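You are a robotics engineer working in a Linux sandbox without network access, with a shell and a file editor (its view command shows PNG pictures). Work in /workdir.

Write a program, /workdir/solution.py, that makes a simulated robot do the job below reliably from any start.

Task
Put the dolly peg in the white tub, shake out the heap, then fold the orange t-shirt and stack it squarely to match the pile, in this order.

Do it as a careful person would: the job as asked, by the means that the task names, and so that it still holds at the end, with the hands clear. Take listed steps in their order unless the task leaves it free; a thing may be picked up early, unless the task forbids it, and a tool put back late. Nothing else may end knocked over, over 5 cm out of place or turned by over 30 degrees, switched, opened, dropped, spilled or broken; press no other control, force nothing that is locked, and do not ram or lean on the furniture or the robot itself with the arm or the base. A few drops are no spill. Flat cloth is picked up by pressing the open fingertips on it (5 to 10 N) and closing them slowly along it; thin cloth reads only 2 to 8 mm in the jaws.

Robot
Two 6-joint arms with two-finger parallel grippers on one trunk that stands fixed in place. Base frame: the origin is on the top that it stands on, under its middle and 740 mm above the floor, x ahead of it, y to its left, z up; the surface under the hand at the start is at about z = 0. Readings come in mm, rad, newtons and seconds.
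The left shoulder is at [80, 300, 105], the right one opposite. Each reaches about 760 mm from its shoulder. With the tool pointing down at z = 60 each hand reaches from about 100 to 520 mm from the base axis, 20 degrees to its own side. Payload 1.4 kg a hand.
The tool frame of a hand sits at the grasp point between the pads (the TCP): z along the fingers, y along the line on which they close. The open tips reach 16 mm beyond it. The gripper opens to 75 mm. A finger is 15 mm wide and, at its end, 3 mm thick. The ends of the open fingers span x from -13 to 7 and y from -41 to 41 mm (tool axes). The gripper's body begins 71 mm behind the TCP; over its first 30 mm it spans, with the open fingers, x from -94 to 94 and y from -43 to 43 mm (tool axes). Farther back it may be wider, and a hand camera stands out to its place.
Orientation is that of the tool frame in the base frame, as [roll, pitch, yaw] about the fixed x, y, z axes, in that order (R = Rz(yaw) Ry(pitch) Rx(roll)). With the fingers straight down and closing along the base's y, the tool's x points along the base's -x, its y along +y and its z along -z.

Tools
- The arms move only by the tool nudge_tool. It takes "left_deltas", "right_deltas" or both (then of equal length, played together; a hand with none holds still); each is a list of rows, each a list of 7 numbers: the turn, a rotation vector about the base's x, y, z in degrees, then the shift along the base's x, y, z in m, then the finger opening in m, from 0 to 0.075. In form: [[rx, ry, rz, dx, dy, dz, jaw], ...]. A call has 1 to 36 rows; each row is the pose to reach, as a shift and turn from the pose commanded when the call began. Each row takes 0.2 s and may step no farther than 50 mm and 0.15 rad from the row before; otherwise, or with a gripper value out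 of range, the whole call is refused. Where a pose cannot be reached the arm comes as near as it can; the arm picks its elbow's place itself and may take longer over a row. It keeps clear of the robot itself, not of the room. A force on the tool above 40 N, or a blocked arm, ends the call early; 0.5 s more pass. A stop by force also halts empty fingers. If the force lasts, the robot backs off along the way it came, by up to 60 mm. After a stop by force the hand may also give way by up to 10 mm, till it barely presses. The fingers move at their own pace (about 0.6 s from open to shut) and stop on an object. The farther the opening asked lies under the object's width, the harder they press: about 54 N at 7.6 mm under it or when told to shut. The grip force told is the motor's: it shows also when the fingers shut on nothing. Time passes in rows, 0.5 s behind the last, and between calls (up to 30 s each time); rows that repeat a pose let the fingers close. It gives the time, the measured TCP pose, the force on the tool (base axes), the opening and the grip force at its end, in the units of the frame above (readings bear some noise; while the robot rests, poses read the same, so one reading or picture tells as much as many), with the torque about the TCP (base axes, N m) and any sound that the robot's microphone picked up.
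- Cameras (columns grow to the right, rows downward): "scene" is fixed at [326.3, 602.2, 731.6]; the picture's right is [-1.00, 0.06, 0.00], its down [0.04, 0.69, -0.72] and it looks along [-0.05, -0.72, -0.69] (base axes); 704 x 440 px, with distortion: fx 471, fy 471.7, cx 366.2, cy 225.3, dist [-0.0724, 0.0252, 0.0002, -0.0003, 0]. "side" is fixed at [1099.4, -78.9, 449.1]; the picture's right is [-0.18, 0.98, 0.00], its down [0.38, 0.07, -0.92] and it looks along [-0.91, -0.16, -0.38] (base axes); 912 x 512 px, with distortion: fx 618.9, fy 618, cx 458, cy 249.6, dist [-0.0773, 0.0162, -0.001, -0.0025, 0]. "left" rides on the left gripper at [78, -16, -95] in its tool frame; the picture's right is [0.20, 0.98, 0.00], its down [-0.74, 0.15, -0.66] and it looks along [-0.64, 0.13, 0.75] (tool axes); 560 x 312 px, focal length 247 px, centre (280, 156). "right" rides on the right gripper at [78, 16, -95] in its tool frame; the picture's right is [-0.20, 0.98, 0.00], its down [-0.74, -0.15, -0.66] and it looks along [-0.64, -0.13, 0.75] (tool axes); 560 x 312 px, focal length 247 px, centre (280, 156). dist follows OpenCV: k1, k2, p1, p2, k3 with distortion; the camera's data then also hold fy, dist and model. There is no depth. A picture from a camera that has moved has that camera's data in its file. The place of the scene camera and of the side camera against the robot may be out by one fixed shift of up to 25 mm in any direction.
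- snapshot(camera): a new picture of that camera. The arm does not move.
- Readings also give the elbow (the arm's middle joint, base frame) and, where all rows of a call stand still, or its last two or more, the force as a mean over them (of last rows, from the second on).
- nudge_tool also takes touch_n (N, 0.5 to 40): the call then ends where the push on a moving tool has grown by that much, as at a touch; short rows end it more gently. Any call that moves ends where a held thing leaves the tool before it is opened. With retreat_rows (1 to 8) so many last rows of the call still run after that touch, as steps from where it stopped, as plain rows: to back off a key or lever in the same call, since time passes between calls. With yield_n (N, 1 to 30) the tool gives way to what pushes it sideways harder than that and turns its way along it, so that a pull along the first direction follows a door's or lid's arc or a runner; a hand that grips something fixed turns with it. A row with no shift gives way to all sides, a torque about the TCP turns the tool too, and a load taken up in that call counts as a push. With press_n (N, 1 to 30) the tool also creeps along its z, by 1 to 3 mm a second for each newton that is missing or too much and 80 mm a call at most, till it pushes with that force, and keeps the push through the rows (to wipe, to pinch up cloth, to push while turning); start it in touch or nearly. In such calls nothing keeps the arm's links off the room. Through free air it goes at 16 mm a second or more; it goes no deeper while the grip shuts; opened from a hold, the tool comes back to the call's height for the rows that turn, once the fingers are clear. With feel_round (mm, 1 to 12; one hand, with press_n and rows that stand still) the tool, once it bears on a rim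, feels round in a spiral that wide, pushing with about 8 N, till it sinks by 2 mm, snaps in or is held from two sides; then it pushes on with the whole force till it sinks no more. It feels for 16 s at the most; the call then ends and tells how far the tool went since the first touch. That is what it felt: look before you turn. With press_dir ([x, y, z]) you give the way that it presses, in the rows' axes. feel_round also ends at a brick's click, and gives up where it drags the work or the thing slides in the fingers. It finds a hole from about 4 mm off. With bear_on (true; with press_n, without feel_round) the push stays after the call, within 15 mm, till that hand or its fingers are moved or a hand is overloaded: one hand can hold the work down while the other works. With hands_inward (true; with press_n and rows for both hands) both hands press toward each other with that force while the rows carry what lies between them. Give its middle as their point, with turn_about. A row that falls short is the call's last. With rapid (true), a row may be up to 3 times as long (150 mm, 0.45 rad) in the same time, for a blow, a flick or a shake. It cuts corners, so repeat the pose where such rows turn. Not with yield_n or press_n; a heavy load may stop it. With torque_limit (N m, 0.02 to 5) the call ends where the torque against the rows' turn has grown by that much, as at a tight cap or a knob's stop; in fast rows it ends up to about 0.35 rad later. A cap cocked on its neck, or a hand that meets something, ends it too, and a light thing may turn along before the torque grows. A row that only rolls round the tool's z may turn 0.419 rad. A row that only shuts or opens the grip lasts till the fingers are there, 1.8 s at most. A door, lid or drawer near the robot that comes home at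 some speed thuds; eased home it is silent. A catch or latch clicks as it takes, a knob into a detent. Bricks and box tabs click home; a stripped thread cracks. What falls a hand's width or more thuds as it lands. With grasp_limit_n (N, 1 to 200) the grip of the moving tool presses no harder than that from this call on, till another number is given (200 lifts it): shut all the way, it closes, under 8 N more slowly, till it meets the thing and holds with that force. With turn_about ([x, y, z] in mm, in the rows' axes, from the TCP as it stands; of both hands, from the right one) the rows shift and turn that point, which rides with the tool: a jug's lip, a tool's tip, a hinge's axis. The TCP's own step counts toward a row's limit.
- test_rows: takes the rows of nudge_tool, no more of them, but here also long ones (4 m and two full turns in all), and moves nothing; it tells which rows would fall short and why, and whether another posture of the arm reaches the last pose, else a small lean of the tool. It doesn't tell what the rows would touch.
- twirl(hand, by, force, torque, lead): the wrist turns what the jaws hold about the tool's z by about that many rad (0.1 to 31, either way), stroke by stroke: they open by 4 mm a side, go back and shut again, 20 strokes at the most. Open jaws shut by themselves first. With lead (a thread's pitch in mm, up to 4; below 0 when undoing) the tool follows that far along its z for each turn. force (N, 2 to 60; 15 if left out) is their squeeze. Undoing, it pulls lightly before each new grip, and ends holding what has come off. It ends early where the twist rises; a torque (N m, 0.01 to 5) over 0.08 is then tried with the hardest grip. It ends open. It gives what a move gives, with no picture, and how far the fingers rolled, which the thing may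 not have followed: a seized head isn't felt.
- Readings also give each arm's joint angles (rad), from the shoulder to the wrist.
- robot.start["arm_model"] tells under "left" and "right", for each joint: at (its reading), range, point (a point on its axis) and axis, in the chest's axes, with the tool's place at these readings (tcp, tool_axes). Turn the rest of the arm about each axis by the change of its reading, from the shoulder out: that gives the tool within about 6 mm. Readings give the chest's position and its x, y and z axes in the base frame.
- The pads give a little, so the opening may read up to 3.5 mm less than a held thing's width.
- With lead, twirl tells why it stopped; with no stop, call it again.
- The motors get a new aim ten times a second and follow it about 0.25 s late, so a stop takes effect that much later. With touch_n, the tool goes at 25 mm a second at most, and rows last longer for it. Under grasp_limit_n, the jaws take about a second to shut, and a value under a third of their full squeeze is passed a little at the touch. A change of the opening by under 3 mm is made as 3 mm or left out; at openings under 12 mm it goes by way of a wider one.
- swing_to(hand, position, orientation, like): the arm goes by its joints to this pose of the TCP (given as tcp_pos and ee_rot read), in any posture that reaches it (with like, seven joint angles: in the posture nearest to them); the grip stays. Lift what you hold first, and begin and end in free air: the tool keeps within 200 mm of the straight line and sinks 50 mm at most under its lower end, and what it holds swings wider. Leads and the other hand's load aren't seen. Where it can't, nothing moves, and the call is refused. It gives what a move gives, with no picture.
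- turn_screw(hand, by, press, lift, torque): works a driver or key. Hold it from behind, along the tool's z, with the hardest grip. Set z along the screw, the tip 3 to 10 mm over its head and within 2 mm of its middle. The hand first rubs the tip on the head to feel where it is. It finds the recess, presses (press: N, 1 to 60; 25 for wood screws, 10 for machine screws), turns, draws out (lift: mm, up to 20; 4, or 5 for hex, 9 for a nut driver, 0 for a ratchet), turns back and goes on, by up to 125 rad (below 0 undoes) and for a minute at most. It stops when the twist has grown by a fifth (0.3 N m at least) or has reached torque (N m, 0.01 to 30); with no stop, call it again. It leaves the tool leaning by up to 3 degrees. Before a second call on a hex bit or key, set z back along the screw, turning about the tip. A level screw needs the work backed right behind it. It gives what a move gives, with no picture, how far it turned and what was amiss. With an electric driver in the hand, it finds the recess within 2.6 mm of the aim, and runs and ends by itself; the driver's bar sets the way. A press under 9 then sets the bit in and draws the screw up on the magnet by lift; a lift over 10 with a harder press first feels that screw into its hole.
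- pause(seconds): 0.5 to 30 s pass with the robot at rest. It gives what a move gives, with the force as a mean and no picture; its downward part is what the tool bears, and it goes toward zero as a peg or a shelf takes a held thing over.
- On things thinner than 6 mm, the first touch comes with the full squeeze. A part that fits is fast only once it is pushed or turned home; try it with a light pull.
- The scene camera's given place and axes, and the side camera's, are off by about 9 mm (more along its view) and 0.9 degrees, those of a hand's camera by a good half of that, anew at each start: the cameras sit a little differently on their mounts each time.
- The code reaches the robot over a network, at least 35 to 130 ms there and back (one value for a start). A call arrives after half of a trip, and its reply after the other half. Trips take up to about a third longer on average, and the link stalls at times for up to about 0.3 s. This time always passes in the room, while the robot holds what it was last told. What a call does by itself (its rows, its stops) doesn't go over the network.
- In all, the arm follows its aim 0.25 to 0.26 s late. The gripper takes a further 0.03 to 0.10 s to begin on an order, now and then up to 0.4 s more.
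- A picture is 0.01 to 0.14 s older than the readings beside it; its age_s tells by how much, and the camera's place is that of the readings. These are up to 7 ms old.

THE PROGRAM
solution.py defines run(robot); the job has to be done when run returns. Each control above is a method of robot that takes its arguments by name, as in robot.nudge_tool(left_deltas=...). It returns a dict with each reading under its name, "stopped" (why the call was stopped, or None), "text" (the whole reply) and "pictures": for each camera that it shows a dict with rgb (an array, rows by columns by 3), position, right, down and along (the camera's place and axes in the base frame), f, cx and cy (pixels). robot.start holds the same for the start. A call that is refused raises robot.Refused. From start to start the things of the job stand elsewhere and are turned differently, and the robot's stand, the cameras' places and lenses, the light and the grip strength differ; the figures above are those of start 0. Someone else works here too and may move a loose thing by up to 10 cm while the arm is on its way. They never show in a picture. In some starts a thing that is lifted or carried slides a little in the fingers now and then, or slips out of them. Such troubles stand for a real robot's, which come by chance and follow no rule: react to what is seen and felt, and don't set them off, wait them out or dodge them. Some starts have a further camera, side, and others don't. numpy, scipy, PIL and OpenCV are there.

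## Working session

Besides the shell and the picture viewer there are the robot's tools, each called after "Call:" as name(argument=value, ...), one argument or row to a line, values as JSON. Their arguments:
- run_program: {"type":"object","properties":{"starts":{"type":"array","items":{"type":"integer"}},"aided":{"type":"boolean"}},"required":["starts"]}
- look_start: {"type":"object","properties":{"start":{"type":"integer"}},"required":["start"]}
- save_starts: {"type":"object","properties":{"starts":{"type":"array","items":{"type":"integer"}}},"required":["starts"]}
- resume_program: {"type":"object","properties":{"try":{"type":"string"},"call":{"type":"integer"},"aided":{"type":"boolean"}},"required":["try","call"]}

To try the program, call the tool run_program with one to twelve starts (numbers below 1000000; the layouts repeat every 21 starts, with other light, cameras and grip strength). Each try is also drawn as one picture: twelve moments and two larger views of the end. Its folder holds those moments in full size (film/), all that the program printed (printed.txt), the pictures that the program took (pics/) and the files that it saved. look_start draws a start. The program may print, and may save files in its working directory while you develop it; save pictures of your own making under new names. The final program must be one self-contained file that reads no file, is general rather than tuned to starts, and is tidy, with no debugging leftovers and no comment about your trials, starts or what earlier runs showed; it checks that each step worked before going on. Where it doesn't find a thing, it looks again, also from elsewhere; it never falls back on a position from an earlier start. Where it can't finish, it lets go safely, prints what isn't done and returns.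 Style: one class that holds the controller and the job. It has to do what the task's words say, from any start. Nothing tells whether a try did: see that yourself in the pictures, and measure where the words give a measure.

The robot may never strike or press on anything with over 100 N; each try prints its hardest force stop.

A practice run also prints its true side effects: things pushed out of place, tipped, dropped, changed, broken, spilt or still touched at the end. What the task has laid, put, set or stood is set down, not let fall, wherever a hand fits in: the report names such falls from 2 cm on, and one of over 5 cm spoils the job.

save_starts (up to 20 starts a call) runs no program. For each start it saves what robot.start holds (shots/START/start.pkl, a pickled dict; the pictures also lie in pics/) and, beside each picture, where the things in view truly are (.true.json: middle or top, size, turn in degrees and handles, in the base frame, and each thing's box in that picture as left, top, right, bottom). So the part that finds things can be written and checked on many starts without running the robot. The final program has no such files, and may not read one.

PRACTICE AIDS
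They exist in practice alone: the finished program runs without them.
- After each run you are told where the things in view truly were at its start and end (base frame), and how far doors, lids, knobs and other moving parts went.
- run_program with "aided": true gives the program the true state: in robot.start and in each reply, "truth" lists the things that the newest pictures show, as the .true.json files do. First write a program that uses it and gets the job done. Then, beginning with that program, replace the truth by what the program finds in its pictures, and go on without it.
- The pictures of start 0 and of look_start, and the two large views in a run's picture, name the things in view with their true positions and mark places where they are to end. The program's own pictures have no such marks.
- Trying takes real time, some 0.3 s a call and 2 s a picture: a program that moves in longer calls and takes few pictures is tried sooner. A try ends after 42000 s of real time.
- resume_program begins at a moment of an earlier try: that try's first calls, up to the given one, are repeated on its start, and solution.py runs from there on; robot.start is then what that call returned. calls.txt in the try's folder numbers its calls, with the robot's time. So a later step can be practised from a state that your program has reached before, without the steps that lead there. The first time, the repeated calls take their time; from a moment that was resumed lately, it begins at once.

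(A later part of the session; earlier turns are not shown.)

```bash
cd /workdir; ls; ls src dev; wc -l src/*.py dev/*.py; cat solution.py
```

```text
dev
pics
queue.txt
runs
shots
solution.py
src
start0
view
dev:
__pycache__
base.py
cal.pkl
cal.py
cal2.py
cal3.py
col.py
coll.py
cov.py
design.py
design2.py
dry.py
dyn.py
ed.py
kin.py
lab.py
last.sh
lib.py
mock.py
montage.py
orth.py
ov.py
show.py
sides.py
sv.py
trk.py

src:
00_head.py
10_kin.py
20_motion.py
30_vision.py
40_peg.py
50_cloth.py
60_unfold.py
70_fold.py
   71 src/00_head.py
  125 src/10_kin.py
  120 src/20_motion.py
  215 src/30_vision.py
   80 src/40_peg.py
  119 src/50_cloth.py
   95 src/60_unfold.py
   71 src/70_fold.py
   75 dev/base.py
   44 dev/cal.py
   40 dev/cal2.py
   33 dev/cal3.py
   17 dev/col.py
   38 dev/coll.py
   21 dev/cov.py
   42 dev/design.py
   42 dev/design2.py
   15 dev/dry.py
   22 dev/dyn.py
   11 dev/ed.py
   29 dev/kin.py
   10 dev/lab.py
  226 dev/lib.py
   43 dev/mock.py
   18 dev/montage.py
   17 dev/orth.py
   16 dev/ov.py
   28 dev/show.py
    8 dev/sides.py
   20 dev/sv.py
   15 dev/trk.py
 1726 total
import sys; sys.path.insert(0,'/workdir/dev')
from base import *
from sv import views
def run(robot):
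    j=Dev(robot,('015_start1',125)); j.blocks={'tub':dict(centre=V(545,-240),along=PI/2,length=155,width=120,height=45)}
    vs=views('015_start1',125); o=j.cloth(vs); hem=j.find_hem(o)
    j.survey=lambda:(Job.survey(j),vs)[1]; j.SKIP+=('survey',)
    tt=j.take_tips; n=[0]
    def f(a,b):
        n[0]+=1; tt(*((a,b) if n[0]==1 else (V(536,30),V(199,0))))
    j.take_tips=f; j.SKIP+=('take_tips',)
    j.change_hands(o,hem); j.shake_out(); j.survey(); j.spread(hem); j.survey()
```

```bash
cd /workdir; cat src/00_head.py src/10_kin.py src/20_motion.py
```

```text
"""Peg into the tub, then shake out, fold and stack the t-shirt. Units are mm and rad."""
import cv2
import numpy as np
from scipy.ndimage import map_coordinates
from scipy.optimize import least_squares
from scipy.spatial.transform import Rotation

PI = np.pi
UP = np.array([0.0, 0.0, 1.0])
HANDS = ('left', 'right')
SIDE = {'left': 1, 'right': -1}

# Arm geometry.
BASE_X, BASE_Y, SHOULDER_R, SHOULDER_Z = 60.0, 300.0, 20.0, 105.0
UPPER_ARM, FOREARM, BEND, WRIST, HAND, HAND_OFFSET = 264.0, 252.3, 0.2402, 74.4, 165.9, 44.0
LOW = np.array([-2.583, -1.535, 0.035, -1.535, 0.035, -2.059])
HIGH = np.array([3.019, 2.059, 3.054, 1.535, 3.106, 2.059])
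FRICTION = np.radians([0.35, 0.85, 1.0, 1.5, 0.95, 0.8])
STIFFNESS = np.array([80, 80, 80, 10, 10, 10]) * 1000.0
TIP, CLEAR = 16.0, 40.0
BODY = np.array([[94, y, z] for y in (-30, 30) for z in (-107, -83)]
                + [[x, y, -71] for x in (-94, 20) for y in (-43, 43)]
                + [[-94, y, -240] for y in (-35, 35)], float)
# Balls (x, y, z, radius) that fill the gripper, the wrist, the forearm and the upper arm, each in its own axes.
BALLS = [np.array(part, float) for part in (
    [[-4, 0, -7, 18], [-30, 0, -48, 24], [-44, 32, -84, 18], [-44, -36, -84, 18], [-88, 0, -82, 24],
     [-44, 0, -132, 28], [117, -24, -110, 19], [60, -14, -126, 10], [15, -10, -145, 10]],
    [[0, 0, 0, 30], [-45, 0, 0, 28], [-87, 0, -5, 32], [0, 0, -72, 40]],
    [[0, 0, -67, 34], [0, 0, -130, 37], [0, 0, -185, 38], [10, 0, -250, 58]],
    [[0, 0, 170, 45], [0, 0, 90, 45], [0, 0, 0, 55]])]
RADII = np.concatenate(BALLS)[:, 3]
MAST = np.array([[-5.0, 0, 35, 60], [-20, 0, 130, 45]])

# Hand cameras.
FOCAL, CENTRE = 247.0, np.array([280.0, 156.0])
APEX = np.array([6.0, 0.0, TIP])
MAT = np.array([112.0, 131.0, 113.0])

# Postures from which a hand's camera overlooks the table; both arms share those for calibration.
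SURVEY = [{'left': [-0.39, -0.36, 1.64, 1.32, 0.69, 1.92], 'right': [0.08, -0.07, 1.52, 1.4, 0.57, 1.9]},
          {'left': [-0.16, -0.04, 1.35, 1.37, 1.04, 1.36], 'right': [-0.13, -0.2, 1.51, 1.38, 1.03, 1.35]}]
PARK = [-0.4, -0.5, 1.4, 1.45, 1.57, 0.0]
CALIBRATION = [[0.29, 0.10, 1.45, 1.40, 1.71, -0.67], [0.89, -0.49, 2.14, 1.16, 2.60, -1.70],
               [0.55, 0.55, 0.90, 1.24, 2.34, -1.84], [0.27, -0.15, 1.72, 1.32, 1.22, 0.49],
               [-0.17, -0.26, 1.86, 1.39, 1.25, 1.66], [-0.41, -0.31, 2.01, 1.28, 0.51, 1.82]]

# The table top: roughly its right, left and near edges, and the grid of its map.
TABLE = np.array([-415.0, 398.0, -55.0])
CELL, ORIGIN, GRID = 2.0, np.array([0.0, -420.0]), (420, 500)
# The line (y) along which the shirt is laid out.
MIDDLE = 50.0


class Mishap(RuntimeError):
    """A step went wrong in a way that a new look and a new try may mend."""


class Job:
    """The controller of the two arms and the job that they do."""

    def __init__(self, robot):
        self.robot, self.state = robot, robot.start
        self.error = {h: np.zeros(12) for h in HANDS}
        self.table = np.append(TABLE, 0.0)
        self.command = {h: self.reading(h) for h in HANDS}
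        self.goal = {h: self.reading(h) for h in HANDS}
        self.lead = {h: np.zeros(6) for h in HANDS}
        self.jaw = {h: 75.0 for h in HANDS}
        self.adrift = set()
        self.fingers, self.balance = {}, {h: np.ones(3) for h in HANDS}
        self.blocks, self.done = {}, []

    # ---- Kinematics ----

    @staticmethod
    def forward(hand, q):
        """Tool position and axes for joint angles (any number of sets)."""
        s, q = SIDE[hand], np.asarray(q, float)
        yaw, fore, lean = -s * q[..., 0], q[..., 1] + q[..., 2] - BEND, q[..., 1:4].sum(-1)
        r = SHOULDER_R + UPPER_ARM * np.sin(q[..., 1]) + FOREARM * np.sin(fore) + WRIST * np.sin(lean)
        z = SHOULDER_Z + UPPER_ARM * np.cos(q[..., 1]) + FOREARM * np.cos(fore) + WRIST * np.cos(lean)
        axes = Job.euler('ZYX', yaw, lean, s * (PI / 2 - q[..., 4])) @ Job.euler('ZYX', -s * q[..., 5], 0, 0)
        wrist = np.stack([BASE_X + r * np.cos(yaw), s * BASE_Y + r * np.sin(yaw), z], -1)
        return wrist + axes @ [HAND_OFFSET, 0, HAND], axes

    @staticmethod
    def inverse(hand, point, axes):
        """Joint angles for tool poses, and how far each stays from the limits."""
        s = SIDE[hand]
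        w = point - axes @ [HAND_OFFSET, 0, HAND] - [BASE_X, s * BASE_Y, SHOULDER_Z]
        yaw = np.arctan2(w[..., 1], w[..., 0])
        cos, sin = np.cos(yaw)[..., None], np.sin(yaw)[..., None]
        ahead = cos * axes[..., 0, :] + sin * axes[..., 1, :]
        across = cos * axes[..., 1, :] - sin * axes[..., 0, :]
        lean = (np.arctan2(ahead[..., 2], axes[..., 2, 2]) + PI / 4) % (2 * PI) - PI / 4
        r = np.hypot(w[..., 0], w[..., 1]) - SHOULDER_R - WRIST * np.sin(lean)
        z = w[..., 2] - WRIST * np.cos(lean)
        stretch = (r * r + z * z - UPPER_ARM ** 2 - FOREARM ** 2) / (2 * UPPER_ARM * FOREARM)
        elbow = np.arccos(np.clip(stretch, -1, 1))
        shoulder = np.arctan2(r, z) - np.arctan2(FOREARM * np.sin(elbow), UPPER_ARM + FOREARM * np.cos(elbow))
        q = np.stack([-s * yaw, shoulder, elbow + BEND, lean - shoulder - elbow - BEND,
                      PI / 2 + s * np.arcsin(np.clip(across[..., 2], -1, 1)),
                      -s * np.arctan2(across[..., 0], across[..., 1])], -1)
        bent = np.where(stretch > 1, 10 * (1 - stretch), elbow) - 0.2
        return q, np.minimum(np.minimum(q - LOW, HIGH - q).min(-1), bent)

    @staticmethod
    def euler(order, *angles):
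        angles = np.stack(np.broadcast_arrays(*angles), -1)
        return Rotation.from_euler(order, angles.reshape(-1, 3)).as_matrix().reshape(angles.shape + (3,))

    @staticmethod
    def tool(heading, pitch=0.0, roll=0.0):
        """Fingers down with the camera toward heading; pitch points them away from the camera."""
        return Job.euler('ZYX', heading + PI, PI - pitch, roll)

    @staticmethod
    def unit(angle):
        return np.array([np.cos(angle), np.sin(angle)])

    @staticmethod
    def heading(vector):
        return np.arctan2(vector[1], vector[0])

    def balls(self, hand, q):
        """Centres of the balls that fill an arm."""
        s, q = SIDE[hand], np.asarray(q, float)
        point, axes = self.forward(hand, q)
        links = [self.euler('ZYX', -s * q[..., 0], lean, 0)
                 for lean in (q[..., 1:4].sum(-1), q[..., 1] + q[..., 2] - BEND, q[..., 1])]
        wrist = point - axes @ [HAND_OFFSET, 0, HAND]
        fourth = wrist - WRIST * links[0][..., 2]
        shoulder = fourth - FOREARM * links[1][..., 2] - UPPER_ARM * links[2][..., 2]
        return np.concatenate([origin[..., None, :] + (part[:, :3] * [1, s, 1]) @ np.swapaxes(frame, -1, -2)
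                               for part, origin, frame in zip(BALLS, (point, wrist, fourth, shoulder), (axes, *links))], -2)

    @staticmethod
    def gap(first, second, first_radii=RADII, second_radii=RADII):
        apart = np.linalg.norm(first[..., :, None, :] - second[..., None, :, :], axis=-1)
        return (apart - first_radii[:, None] - second_radii).min((-1, -2))

    def headroom(self, balls, radii):
        """The least distance of sets of balls from the things that stand on the table."""
        least = np.full(balls.shape[:-2], 100.0)
        for block in self.blocks.values():
            inside = (balls - np.append(block['centre'], 0)) @ self.euler('ZYX', block['along'], 0, 0)
            beyond = abs(inside) - [block['length'] / 2, block['width'] / 2, block['height']]
            apart = np.linalg.norm(np.maximum(beyond, 0), axis=-1) + np.minimum(beyond.max(-1), 0)
            least = np.minimum(least, (apart - radii).min(-1))
        return least

    def postures(self, points, wanted, near=None, level=False, floor=10.0, ahead=0.0):
        """Joint angles that bring hands to points, clear of each other, with tools nearest to the wanted axes.

        With near, they keep close to those angles; with level, the two fingertips of a hand are equally high;
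        with ahead, the points lie that far beyond the grasp points.
        """
        rng = np.random.default_rng(0)

        def rate(hand, axes):
            point = points[hand] - ahead * axes[..., 2]
            q, margin = self.inverse(hand, point, axes)
            cost = ((axes - wanted[hand]) ** 2).sum((1, 2)) + 100 * np.maximum(0.12 - margin, 0)
            cost += 0.3 * np.maximum(floor - (point[:, 2:] + axes[:, 2] @ BODY.T).min(1), 0)
            cost += 150 * level * axes[:, 2, 1] ** 2
            return q, cost if near is None else cost + 0.2 * ((q - near[hand]) ** 2).sum(1)

        def crowding(q):
            balls = {h: self.balls(h, q[h]) for h in q}
            short = sum(np.maximum(-self.gap(b[:, :13], b[:, -3:], RADII[:13], RADII[-3:]), 0)
                        + np.maximum(-self.gap(b[:, :13], MAST[:, :3], RADII[:13], MAST[:, 3]), 0)
                        + np.maximum(12 - self.headroom(b[:, 1:13], RADII[1:13]), 0) for b in balls.values())
            both = [balls[h] if h in q else self.balls(h, self.goal[h]) for h in HANDS]
            return 0.06 * (short + np.maximum(CLEAR - self.gap(*both), 0))

        best = {}
        for hand in points:
            tries = np.concatenate([wanted[hand][None], Rotation.random(3000, random_state=1).as_matrix()])
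            best[hand] = tries[np.argsort(rate(hand, tries)[1])[:4]]
        for spread in (0.35, 0.25, 0.15, 0.1, 0.05, 0.03, 0.015):
            tries, q, cost = {}, {}, 0
            for hand in points:
                turns = rng.normal(0, spread, (4, 150, 3)) * (rng.random((4, 150, 1)) < 0.75)
                turns[:, 0] = 0
                tries[hand] = Rotation.from_rotvec(turns.reshape(-1, 3)).as_matrix() @ np.repeat(best[hand], 150, 0)
                q[hand], own = rate(hand, tries[hand])
                cost = cost + own
            order = np.argsort(cost + crowding(q))
            best = {h: tries[h][order[:4]] for h in points}
        for hand in points:
            if self.inverse(hand, points[hand] - ahead * best[hand][0][:, 2], best[hand][0])[1] < 0:
                raise RuntimeError(f'the {hand} hand does not reach {np.round(points[hand])}')
        return {h: q[h][order[0]] for h in points}

    def posture(self, hand, point, wanted, **options):
        return self.postures({hand: np.asarray(point, float)}, {hand: wanted}, **options)[hand]

    # ---- Motion ----

    def reading(self, hand):
        return np.delete(np.array(self.state[hand + '_joint angles'], float), 2)

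    def joints(self, hand):
        return self.reading(hand) + self.error[hand][:6]

    def place(self, hand):
        """Where the tool is."""
        return self.forward(hand, self.joints(hand))[0]

    def aim(self, hand):
        """The pose that the tool was last sent to."""
        return self.forward(hand, self.goal[hand])

    def width(self, hand):
        return self.state[hand + '_grip_width']

    def send(self, commands, jaws, **options):
        """Plays rows of joint commands and openings."""
        rows = {}
        for hand, q in commands.items():
            points, axes = self.forward(hand, np.vstack([self.command[hand], q]))
            turns = Rotation.from_matrix(axes @ axes[0].T)
            steps = np.linalg.norm(np.diff(points, axis=0), axis=1)
            if steps.max() > 49.5 or (turns[1:] * turns[:-1].inv()).magnitude().max() > 0.148:
                options['rapid'] = True
            rows[hand + '_deltas'] = np.c_[turns[1:].as_rotvec(degrees=True), (points[1:] - points[0]) / 1000,
                                           np.asarray(jaws[hand]) / 1000].tolist()
        self.state = self.robot.nudge_tool(**rows, **options)
        whole = not self.state['stopped'] and 'out of reach' not in self.state['text']
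        for hand, q in commands.items():
            self.command[hand] = q[-1] if whole else self.reading(hand)
            self.jaw[hand] = jaws[hand][-1]
            if not whole:
                self.goal[hand], self.lead[hand] = self.joints(hand), np.zeros(6)
                self.adrift.add(hand)
        if not whole:
            raise Mishap('a move was cut short')

    def move(self, ways, jaws=None, step=30.0, hold=0, rows=1):
        """Leads the hands together through their postures, commanding ahead of the joints' friction."""
        paths = {h: [self.goal[h]] for h in ways}
        for leg in zip(*(np.reshape(way, (-1, 6)) for way in ways.values())):
            count = rows
            for hand, q in zip(ways, leg):
                points, axes = self.forward(hand, np.linspace(paths[hand][-1], q, 9))
                turn = Rotation.from_matrix(axes[1:] @ axes[:-1].transpose(0, 2, 1)).magnitude().max()
                shift = np.linalg.norm(np.diff(points, axis=0), axis=1).max()
                count = max(count, int(np.ceil(8 * shift / step)), int(np.ceil(8 * turn / min(0.1 + step / 400, 0.33))))
            for hand, q in zip(ways, leg):
                paths[hand] += list(np.linspace(paths[hand][-1], q, count + 1)[1:])
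        commands, openings = {}, {}
        for hand, path in paths.items():
            jaw = (jaws or {}).get(hand, self.jaw[hand])
            openings[hand] = [*np.linspace(self.jaw[hand], jaw, len(path))[1:], *[jaw] * hold]
            commands[hand] = []
            for q in path[1:] + path[-1:] * hold:
                self.lead[hand] = np.clip(self.lead[hand] + 3 * (q - self.goal[hand]), -FRICTION, FRICTION)
                self.goal[hand] = q
                commands[hand].append(self.joint_command(hand))
        for first in range(0, len(commands[hand]), 36):
            part = slice(first, first + 36)
            self.send({h: commands[h][part] for h in ways}, {h: openings[h][part] for h in ways})

    def joint_command(self, hand):
        q = self.goal[hand] - self.error[hand][:6] + self.lead[hand]
        return np.clip(q, LOW + [0, 0, BEND + 0.05, 0, 0, 0] + 0.01, HIGH - 0.01)

    def settle(self, hands, within=3.0):
        """Takes out what friction has left of the way to the goal."""
        hands = [h for h in hands if np.linalg.norm(self.place(h) - self.aim(h)[0]) > within]
        for hand in hands:
            miss, pull = self.goal[hand] - self.joints(hand), self.command[hand] - self.reading(hand)
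            ahead = np.sign(miss) * np.clip(pull * np.sign(miss), FRICTION, 2 * FRICTION)
            self.lead[hand] = np.where(abs(miss) < 0.003, pull - miss, ahead)
        if hands:
            self.send({h: [self.joint_command(h)] for h in hands}, {h: [self.jaw[h]] for h in hands})

    def shifted(self, shifts, postures=None):
        """Postures (the last goals, unless others are given) with the tools moved by shifts."""
        postures, points, axes, moved = postures or self.goal, {}, {}, {}
        for hand, shift in shifts.items():
            point, axes[hand] = self.forward(hand, postures[hand])
            points[hand] = point + shift
            moved[hand], margin = self.inverse(hand, points[hand], axes[hand])
            if margin < 0.05:
                del moved[hand]
        if len(moved) == len(shifts) and self.gap(*(self.balls(h, {**self.goal, **moved}[h]) for h in HANDS)) > CLEAR - 6:
            return moved
        return self.postures(points, axes, near=postures)

    def touch_down(self, postures, depth):
        """Goes to postures and from there gently down by a depth."""
        ways = {}
        for hand, q in postures.items():
            point, axes = self.forward(hand, q)
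            ways[hand] = [q, *self.inverse(hand, point - np.outer([0.4, 0.7, 1], depth * UP), axes)[0]]
        self.move(ways, step=22, hold=1)

    def set_jaws(self, jaws):
        self.send({h: [self.command[h]] for h in jaws}, {h: [jaw] for h, jaw in jaws.items()})

    def rise(self, hands, height=170.0):
        """Lifts hands straight up to a height."""
        low = {h: (height - self.aim(h)[0][2]) * UP for h in hands if self.aim(h)[0][2] < height - 5}
        if low:
            self.move(self.shifted(low), step=60)

    def regain(self, hand):
        """Sets the command anew after a move that was cut short, since rows count from the command."""
        point, axes = self.forward(hand, self.command[hand])
        try:
            self.state = self.robot.swing_to(hand=hand, position=point.tolist(),
                                             orientation=Rotation.from_matrix(axes).as_euler('xyz').tolist())
            self.adrift.discard(hand)
        except self.robot.Refused:
            pass
```

```bash
cd /workdir; cat src/30_vision.py src/40_peg.py
```

```text
    # ---- Cameras ----

    def view(self, hand):
        picture = self.robot.snapshot(camera=hand)['pictures'][hand]
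        rgb = cv2.GaussianBlur(picture['rgb'].astype(np.float32), (0, 0), 0.7)
        return {'hand': hand, 'rgb': rgb * self.balance[hand], 'reading': self.reading(hand),
                'shut': self.width(hand) < 1, 'arms': [self.balls(h, self.joints(h)) for h in HANDS]}

    @staticmethod
    def mount(hand, error):
        """Place and axes (right, down, along) of a hand's camera in the tool frame."""
        s = SIDE[hand]
        axes = Job.euler('ZYX', PI / 2 - s * 0.2043, 0, 0) @ Job.euler('ZYX', 0, 0, -0.7168)
        return np.array([78, -16 * s, -95]) + error[9:12], Rotation.from_rotvec(error[6:9]).as_matrix() @ axes

    def camera(self, hand, reading, error):
        point, axes = self.forward(hand, reading + error[:6])
        shift, turn = self.mount(hand, error)
        return point + axes @ shift, axes @ turn

    def eye(self, view):
        return self.camera(view['hand'], view['reading'], self.error[view['hand']])

    def project(self, view, points):
        centre, axes = self.eye(view)
        seen = (points - centre) @ axes
        pixels = CENTRE + FOCAL * seen[..., :2] / np.maximum(seen[..., 2:], 1)
        return np.where(seen[..., 2:] > 1, pixels, -1e4)

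    @staticmethod
    def tint(rgb, plus, minus):
        return (rgb[..., plus] - rgb[..., minus]) / (rgb.sum(-1) + 30)

    def table_edges(self, view):
        """Two points (edge number, column, row) of each table edge that a view shows."""
        green, red = self.tint(view['rgb'], 1, 0), view['rgb'][..., 0]
        level, across, found = np.median(green[green > 0.02]), np.arange(-36, 36, 0.5), []
        (right, left, near), rng = TABLE, np.random.default_rng(0)
        for edge, (first, last, outward) in enumerate((((near, right, 0), (1100, right, 0), (0, -1, 0)),
                                                       ((near, left, 0), (1100, left, 0), (0, 1, 0)),
                                                       ((near, right, 0), (near, left, 0), (-1, 0, 0)))):
            points = np.linspace(first, last, 200)
            pixels = self.project(view, points)
            inside = (abs(pixels - CENTRE) < CENTRE + 25).all(1)
            if inside.sum() < 5:
                continue
            start, end = pixels[inside][[0, -1]]
            along = (end - start) / np.linalg.norm(end - start)
            normal = np.array([-along[1], along[0]])
            normal *= np.sign(normal @ (self.project(view, points[inside][0] + outward) - start))
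            steps = []
            for s in np.arange(0, np.linalg.norm(end - start), 4):
                scan = (start + s * along + across[:, None] * normal - 0.5).T[::-1]
                g, r = (map_coordinates(layer, scan, order=1, cval=np.nan) for layer in (green, red))
                for j in 12 + np.nonzero((g[12:-13] > 0.35 * level) & (g[13:-12] <= 0.35 * level))[0]:
                    if (g[j - 11:j - 4].min() > 0.5 * level and g[j + 5:j + 11].max() < -0.02
                            and r[j:j + 6].max() > r[j - 10:j - 5].mean() + 15):
                        rise = np.clip(np.diff(r[j - 4:j + 5]), 0, None) ** 2
                        steps.append((s, np.average(across[j - 4:j + 4] + 0.25, weights=rise)))
            if len(steps) < 12:
                continue
            s, off = np.array(steps).T
            pairs = [p for p in rng.choice(len(s), (60, 2)) if abs(s[p[0]] - s[p[1]]) > 15]
            fits = [abs(off - np.polyval(np.polyfit(s[p], off[p], 1), s)) < 1 for p in pairs]
            good = max(fits, key=np.sum, default=s < 0)
            if good.sum() >= 12:
                line = np.polyfit(s[good], off[good], 1)
                for at in s[good].mean() + s[good].std() * np.array([-1, 1]):
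                    found.append((edge, *(start + at * along + np.polyval(line, at) * normal)))
        return found

    def find_fingers(self, hand, views):
        """Keeps the outline of the shut fingers, which are dark in every view; gives their tip's pixel."""
        light = np.median([np.maximum(self.tint(v['rgb'], 1, 0) * 12, self.tint(v['rgb'], 0, 2) * 4)
                           for v in views], 0)
        _, labels = cv2.connectedComponents(cv2.morphologyEx(np.uint8(light < 0.45), cv2.MORPH_OPEN, np.ones((2, 2))))
        mask = labels == labels[280, 280]
        rows, columns = np.nonzero(mask[100:, 250:310])
        top = rows < rows.min() + 3
        self.fingers[hand] = cv2.dilate(np.uint8(mask), np.ones((9, 9))) > 0
        return np.array([250.5 + columns[top].mean(), 100.0 + rows.min()])

    def calibrate(self):
        """Finds the joints' offsets and the cameras' seats from the table's edges and the fingertips."""
        views = []
        self.move(self.shifted(dict.fromkeys(HANDS, 120 * UP)), dict.fromkeys(HANDS, 0.0), step=60)
        for postures in [dict.fromkeys(HANDS, q) for q in CALIBRATION] + SURVEY[:1]:
            self.move(postures, step=90, hold=3)
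            views += [self.view(h) for h in HANDS]
        self.fit_calibration(views)

    def fit_calibration(self, views):
        tips, seen = {}, {}
        for hand in HANDS:
            own = [v for v in views if v['hand'] == hand]
            mat = np.median([np.nanmedian(self.from_above(v, v['rgb'])[40:380, 60:450], (0, 1)) for v in own], 0)
            self.balance[hand] = np.float32(MAT / mat)
            for v in own:
                v['rgb'] *= self.balance[hand]
            tips[hand] = self.find_fingers(hand, own)
            seen[hand] = np.array([[*v['reading'], *e] for v in own for e in self.table_edges(v)]).reshape(-1, 9)
        spread = np.r_[np.tile([0.012, 0.01, 0.012, 0.03, 0.03, 0.03, 0.006, 0.006, 0.006, 3, 3, 3], 2), 8, 8, 8, 0.01]

        def misses(x):
            table, turn, out = TABLE + x[24:27], self.euler('ZYX', x[27], 0, 0), []
            anchors = np.array([[0, table[0], 0], [0, table[1], 0], [table[2], 0, 0]]) @ turn.T
            for hand, error in zip(HANDS, x[:24].reshape(2, 12)):
                shift, axes = self.mount(hand, error)
                tip = (APEX - shift) @ axes
                out.append(CENTRE + FOCAL * tip[:2] / tip[2] - tips[hand])
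                edge = seen[hand][:, 6].astype(int)
                centre, axes = self.camera(hand, seen[hand][:, :6], error)
                line = np.einsum('nji,nj->ni', axes, np.cross(anchors[edge] - centre, turn.T[edge // 2]))
                out.append(((line[:, :2] * (seen[hand][:, 7:] - CENTRE)).sum(1) + FOCAL * line[:, 2])
                           / np.hypot(line[:, 0], line[:, 1]))
            return np.concatenate(out)

        x = np.zeros(28)
        for scale in (4.0, 0.7):
            x = least_squares(lambda y: np.r_[np.arcsinh(misses(y) / scale) * scale / 0.7, y / spread],
                              x, x_scale=spread).x
        self.error = dict(zip(HANDS, x[:24].reshape(2, 12)))
        self.table = np.append(TABLE + x[24:27], x[27])
        for hand in HANDS:
            self.goal[hand] = self.command[hand] - self.lead[hand] + self.error[hand][:6]
        return misses(x)

    def from_above(self, view, layer, height=3.0):
        """A layer of a view, drawn on the map's grid as if all lay at one height; NaN where it is unseen."""
        rows, columns = np.indices(GRID)
        points = np.dstack([ORIGIN[0] + CELL * columns, ORIGIN[1] + CELL * rows, np.full(GRID, height)])
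        pixels = np.float32(self.project(view, points) - 0.5)
        return cv2.remap(np.float32(layer), pixels[..., 0], pixels[..., 1], cv2.INTER_LINEAR, borderValue=(np.nan,) * 3)

    def hidden(self, view):
        """The pixels of a view that show the robot itself."""
        rgb, (centre, axes) = view['rgb'], self.eye(view)
        if view['shut']:
            mask = np.uint8(self.fingers[view['hand']])
        else:
            grey = (self.tint(rgb, 1, 0) < 0.03) & (abs(self.tint(rgb, 0, 2)) < 0.15) & (rgb.sum(2) < 330)
            _, labels = cv2.connectedComponents(cv2.morphologyEx(np.uint8(grey), cv2.MORPH_OPEN, np.ones((3, 3))))
            mask = cv2.dilate(np.uint8(np.isin(labels, labels[240:][labels[240:] > 0])), np.ones((7, 7)))
        for hand, balls in zip(HANDS, view['arms']):
            first = 13 if hand == view['hand'] else 0
            for ball, radius in zip(balls[first:], RADII[first:]):
                depth = (ball - centre) @ axes[:, 2]
                if depth > 0.5 * np.linalg.norm(ball - centre):
                    cv2.circle(mask, np.int32(self.project(view, ball)).tolist(), int(FOCAL * (radius + 12) / depth), 1, -1)
        return mask > 0

    def colours(self, view):
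        """Masks of a view for the mat, pale wood, the orange cloth, white and blue."""
        rgb = np.minimum(view['rgb'], 255 * self.balance[view['hand']].min())
        warm, green = self.tint(rgb, 0, 2), self.tint(rgb, 1, 0)
        mat = (green > 0.022) & (abs(warm) < 0.1)
        light = rgb.sum(2) / (np.median(rgb[mat].sum(1)) if mat.sum() > 3000 else 300)
        mat &= light < 1.45
        return {'mat': mat, 'wood': ~mat & (warm > 0.075) & (light > 0.8), 'orange': (warm > 0.15) & (green < -0.01),
                'white': ~mat & (abs(warm) <= 0.075) & (light > 0.75),
                'blue': (warm < -0.1) & (self.tint(rgb, 2, 1) > 0.04)}

    def chart(self, views, kinds, height=3.0):
        """Map of the table: 1 where the views show one of these colours, 0 where not, NaN where unseen."""
        rows, columns = np.indices(GRID)
        x, y = ORIGIN[0] + CELL * columns, ORIGIN[1] + CELL * rows
        total, weights = np.zeros(GRID), np.zeros(GRID)
        for view in views:
            colours, centre = self.colours(view), self.eye(view)[0]
            shown = np.where(self.hidden(view), np.nan, np.any([colours[k] for k in kinds], 0))
            layer = self.from_above(view, shown, height)
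            weight = np.isfinite(layer) / ((x - centre[0]) ** 2 + (y - centre[1]) ** 2 + centre[2] ** 2) ** 2
            total, weights = total + weight * np.nan_to_num(layer), weights + weight
        across = y - self.table[3] * x
        total[(across < self.table[0] + 14) | (across > self.table[1] - 14)] = 0
        return total / np.where(weights > 0, weights, np.nan)

    @staticmethod
    def outlines(chart, least=300.0):
        """Outlines (mm) of the patches of a map, the largest first."""
        found = cv2.findContours(np.uint8(chart > 0.5), cv2.RETR_EXTERNAL, cv2.CHAIN_APPROX_NONE)[0]
        found = [np.float32(ORIGIN + CELL * c[:, 0]) for c in found]
        return sorted((c for c in found if cv2.contourArea(c) > least), key=cv2.contourArea, reverse=True)

    def box(self, outline):
        """Centre, length, width and the heading of the long side of the least rectangle round an outline."""
        centre, (a, b), angle = cv2.minAreaRect(outline)
        along = (np.radians(angle) + (PI / 2 if b > a else 0)) % PI
        return {'centre': np.array(centre), 'length': max(a, b) + CELL, 'width': min(a, b) + CELL, 'along': along}

    def overlook(self, hand, spot, height, pixel=(280, 70)):
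        """A posture from which the camera looks steeply down on a spot and shows it at a pixel."""
        ray = np.append((np.array(pixel) - CENTRE) / FOCAL, 1)
        target, seed = np.append(spot, 0), np.array([0.0, 0.3, 1.2, 1.2, 1.1, 1.6])
        error = np.append(np.zeros(6), self.error[hand][6:])

        def misses(q):
            centre, axes = self.camera(hand, q, error)
            sight = (target - centre) / np.linalg.norm(target - centre)
            return np.r_[(centre - target - height * UP) * [1, 1, 2], 900 * (axes @ ray / np.linalg.norm(ray) - sight),
                         25 * (q - seed)]

        return least_squares(misses, seed, bounds=(LOW + [0.15, 0.15, 0.65, 0.15, 0.15, 0.15], HIGH - 0.15)).x

    def survey(self):
        """Views of the working area from both hands."""
        self.rise(HANDS)
        for hand in list(self.adrift):
            self.regain(hand)
        views = []
        for postures in SURVEY:
            self.move(postures, dict.fromkeys(HANDS, 0.0), step=90, hold=3)
            views += [self.view(h) for h in HANDS]
        return views

    # ---- The peg and the tub ----

    def find_peg(self, views):
        for outline in self.outlines(self.chart(views, ['wood'], 9.0)):
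            peg = self.box(outline)
            if 70 < peg['length'] < 150 and peg['width'] < 38:
                return peg
        return None

    def find_tub(self, views):
        white = cv2.morphologyEx(np.nan_to_num(self.chart(views, ['white'], 24.0)), cv2.MORPH_OPEN, np.ones((3, 3)))
        for outline in self.outlines(white, 3000):
            tub = self.box(outline)
            if 120 < tub['length'] < 190 and 85 < tub['width'] < 145 and cv2.contourArea(cv2.convexHull(outline)) > 11000:
                self.blocks['tub'] = {**tub, 'height': 45.0}
                return tub
        return None

    def search(self, name, find, spot=None, height=330.0):
        """Looks for a thing with the right hand: above the spot where it was last seen, then over the table."""
        spots = [] if spot is None else [spot]
        for spot in spots + [(x, y) for x in (500, 700, 300) for y in (-260, -60)]:
            self.rise(['right'])
            views = []
            for pixel in ((160, 110), (400, 110)):
                self.move({'right': self.overlook('right', spot, height, pixel)}, step=90, hold=3)
                views.append(self.view('right'))
            thing = find(views)
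            if thing is not None:
                return thing
        raise RuntimeError(f'the {name} was not found')

    def across(self, thing, height):
        """The right hand's posture at a height over a long thing, to close across it."""
        outward = self.heading(thing['centre'] - [BASE_X, -BASE_Y])
        heading = thing['along'] + PI * (np.cos(thing['along'] - outward) > 0.25)
        return self.posture('right', np.append(thing['centre'], height), self.tool(heading))

    def take_peg(self, peg):
        """Closes the right hand on the peg; gives the tool's height at the grasp, or None."""
        self.move({'right': self.across(peg, 150.0)}, {'right': 75.0}, step=90)
        for _ in range(4):
            self.move({'right': self.across(peg, 100.0)}, hold=2)
            seen = self.find_peg([self.view('right')])
            if seen is None or np.linalg.norm(seen['centre'] - peg['centre']) > 120:
                return None
            moved, peg = np.linalg.norm(seen['centre'] - peg['centre']), seen
            if moved < 12:
                break
        self.move({'right': self.across(peg, 70.0)}, {'right': 36.0}, rows=2, hold=1)
        self.settle(['right'])
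        self.touch_down({'right': self.across(peg, TIP + 14)}, 22.0)
        self.move(self.shifted({'right': (self.place('right')[2] + 2 - self.aim('right')[0][2]) * UP}))
        self.send({'right': [self.command['right']] * 3}, {'right': [0.0] * 3}, grasp_limit_n=25)
        height = self.place('right')[2]
        self.rise(['right'], 110.0)
        return height if 8 < self.width('right') < 24 else None

    def put_peg_in_tub(self):
        tub = self.search('tub', self.find_tub)
        peg = None
        for _ in range(5):
            peg = self.search('peg', self.find_peg, None if peg is None else peg['centre'])
            if np.linalg.norm(peg['centre'] - tub['centre']) < 45:
                return tub
            height = self.take_peg(peg)
            if height is not None:
                tub = self.search('tub', self.find_tub, tub['centre'])
                self.move({'right': self.across(tub, 150.0)}, step=60)
                self.move({'right': self.across(tub, 95.0)})
                self.settle(['right'])
                if self.width('right') > 8:
                    self.touch_down({'right': self.across(tub, height + 18)}, 18.0)
                    self.set_jaws({'right': 30.0})
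                    peg = tub
            self.rise(['right'])
            self.send({'right': [self.command['right']]}, {'right': [0.0]}, grasp_limit_n=200)
            tub = self.search('tub', self.find_tub, tub['centre'])
        raise RuntimeError('the peg did not get into the tub')
```

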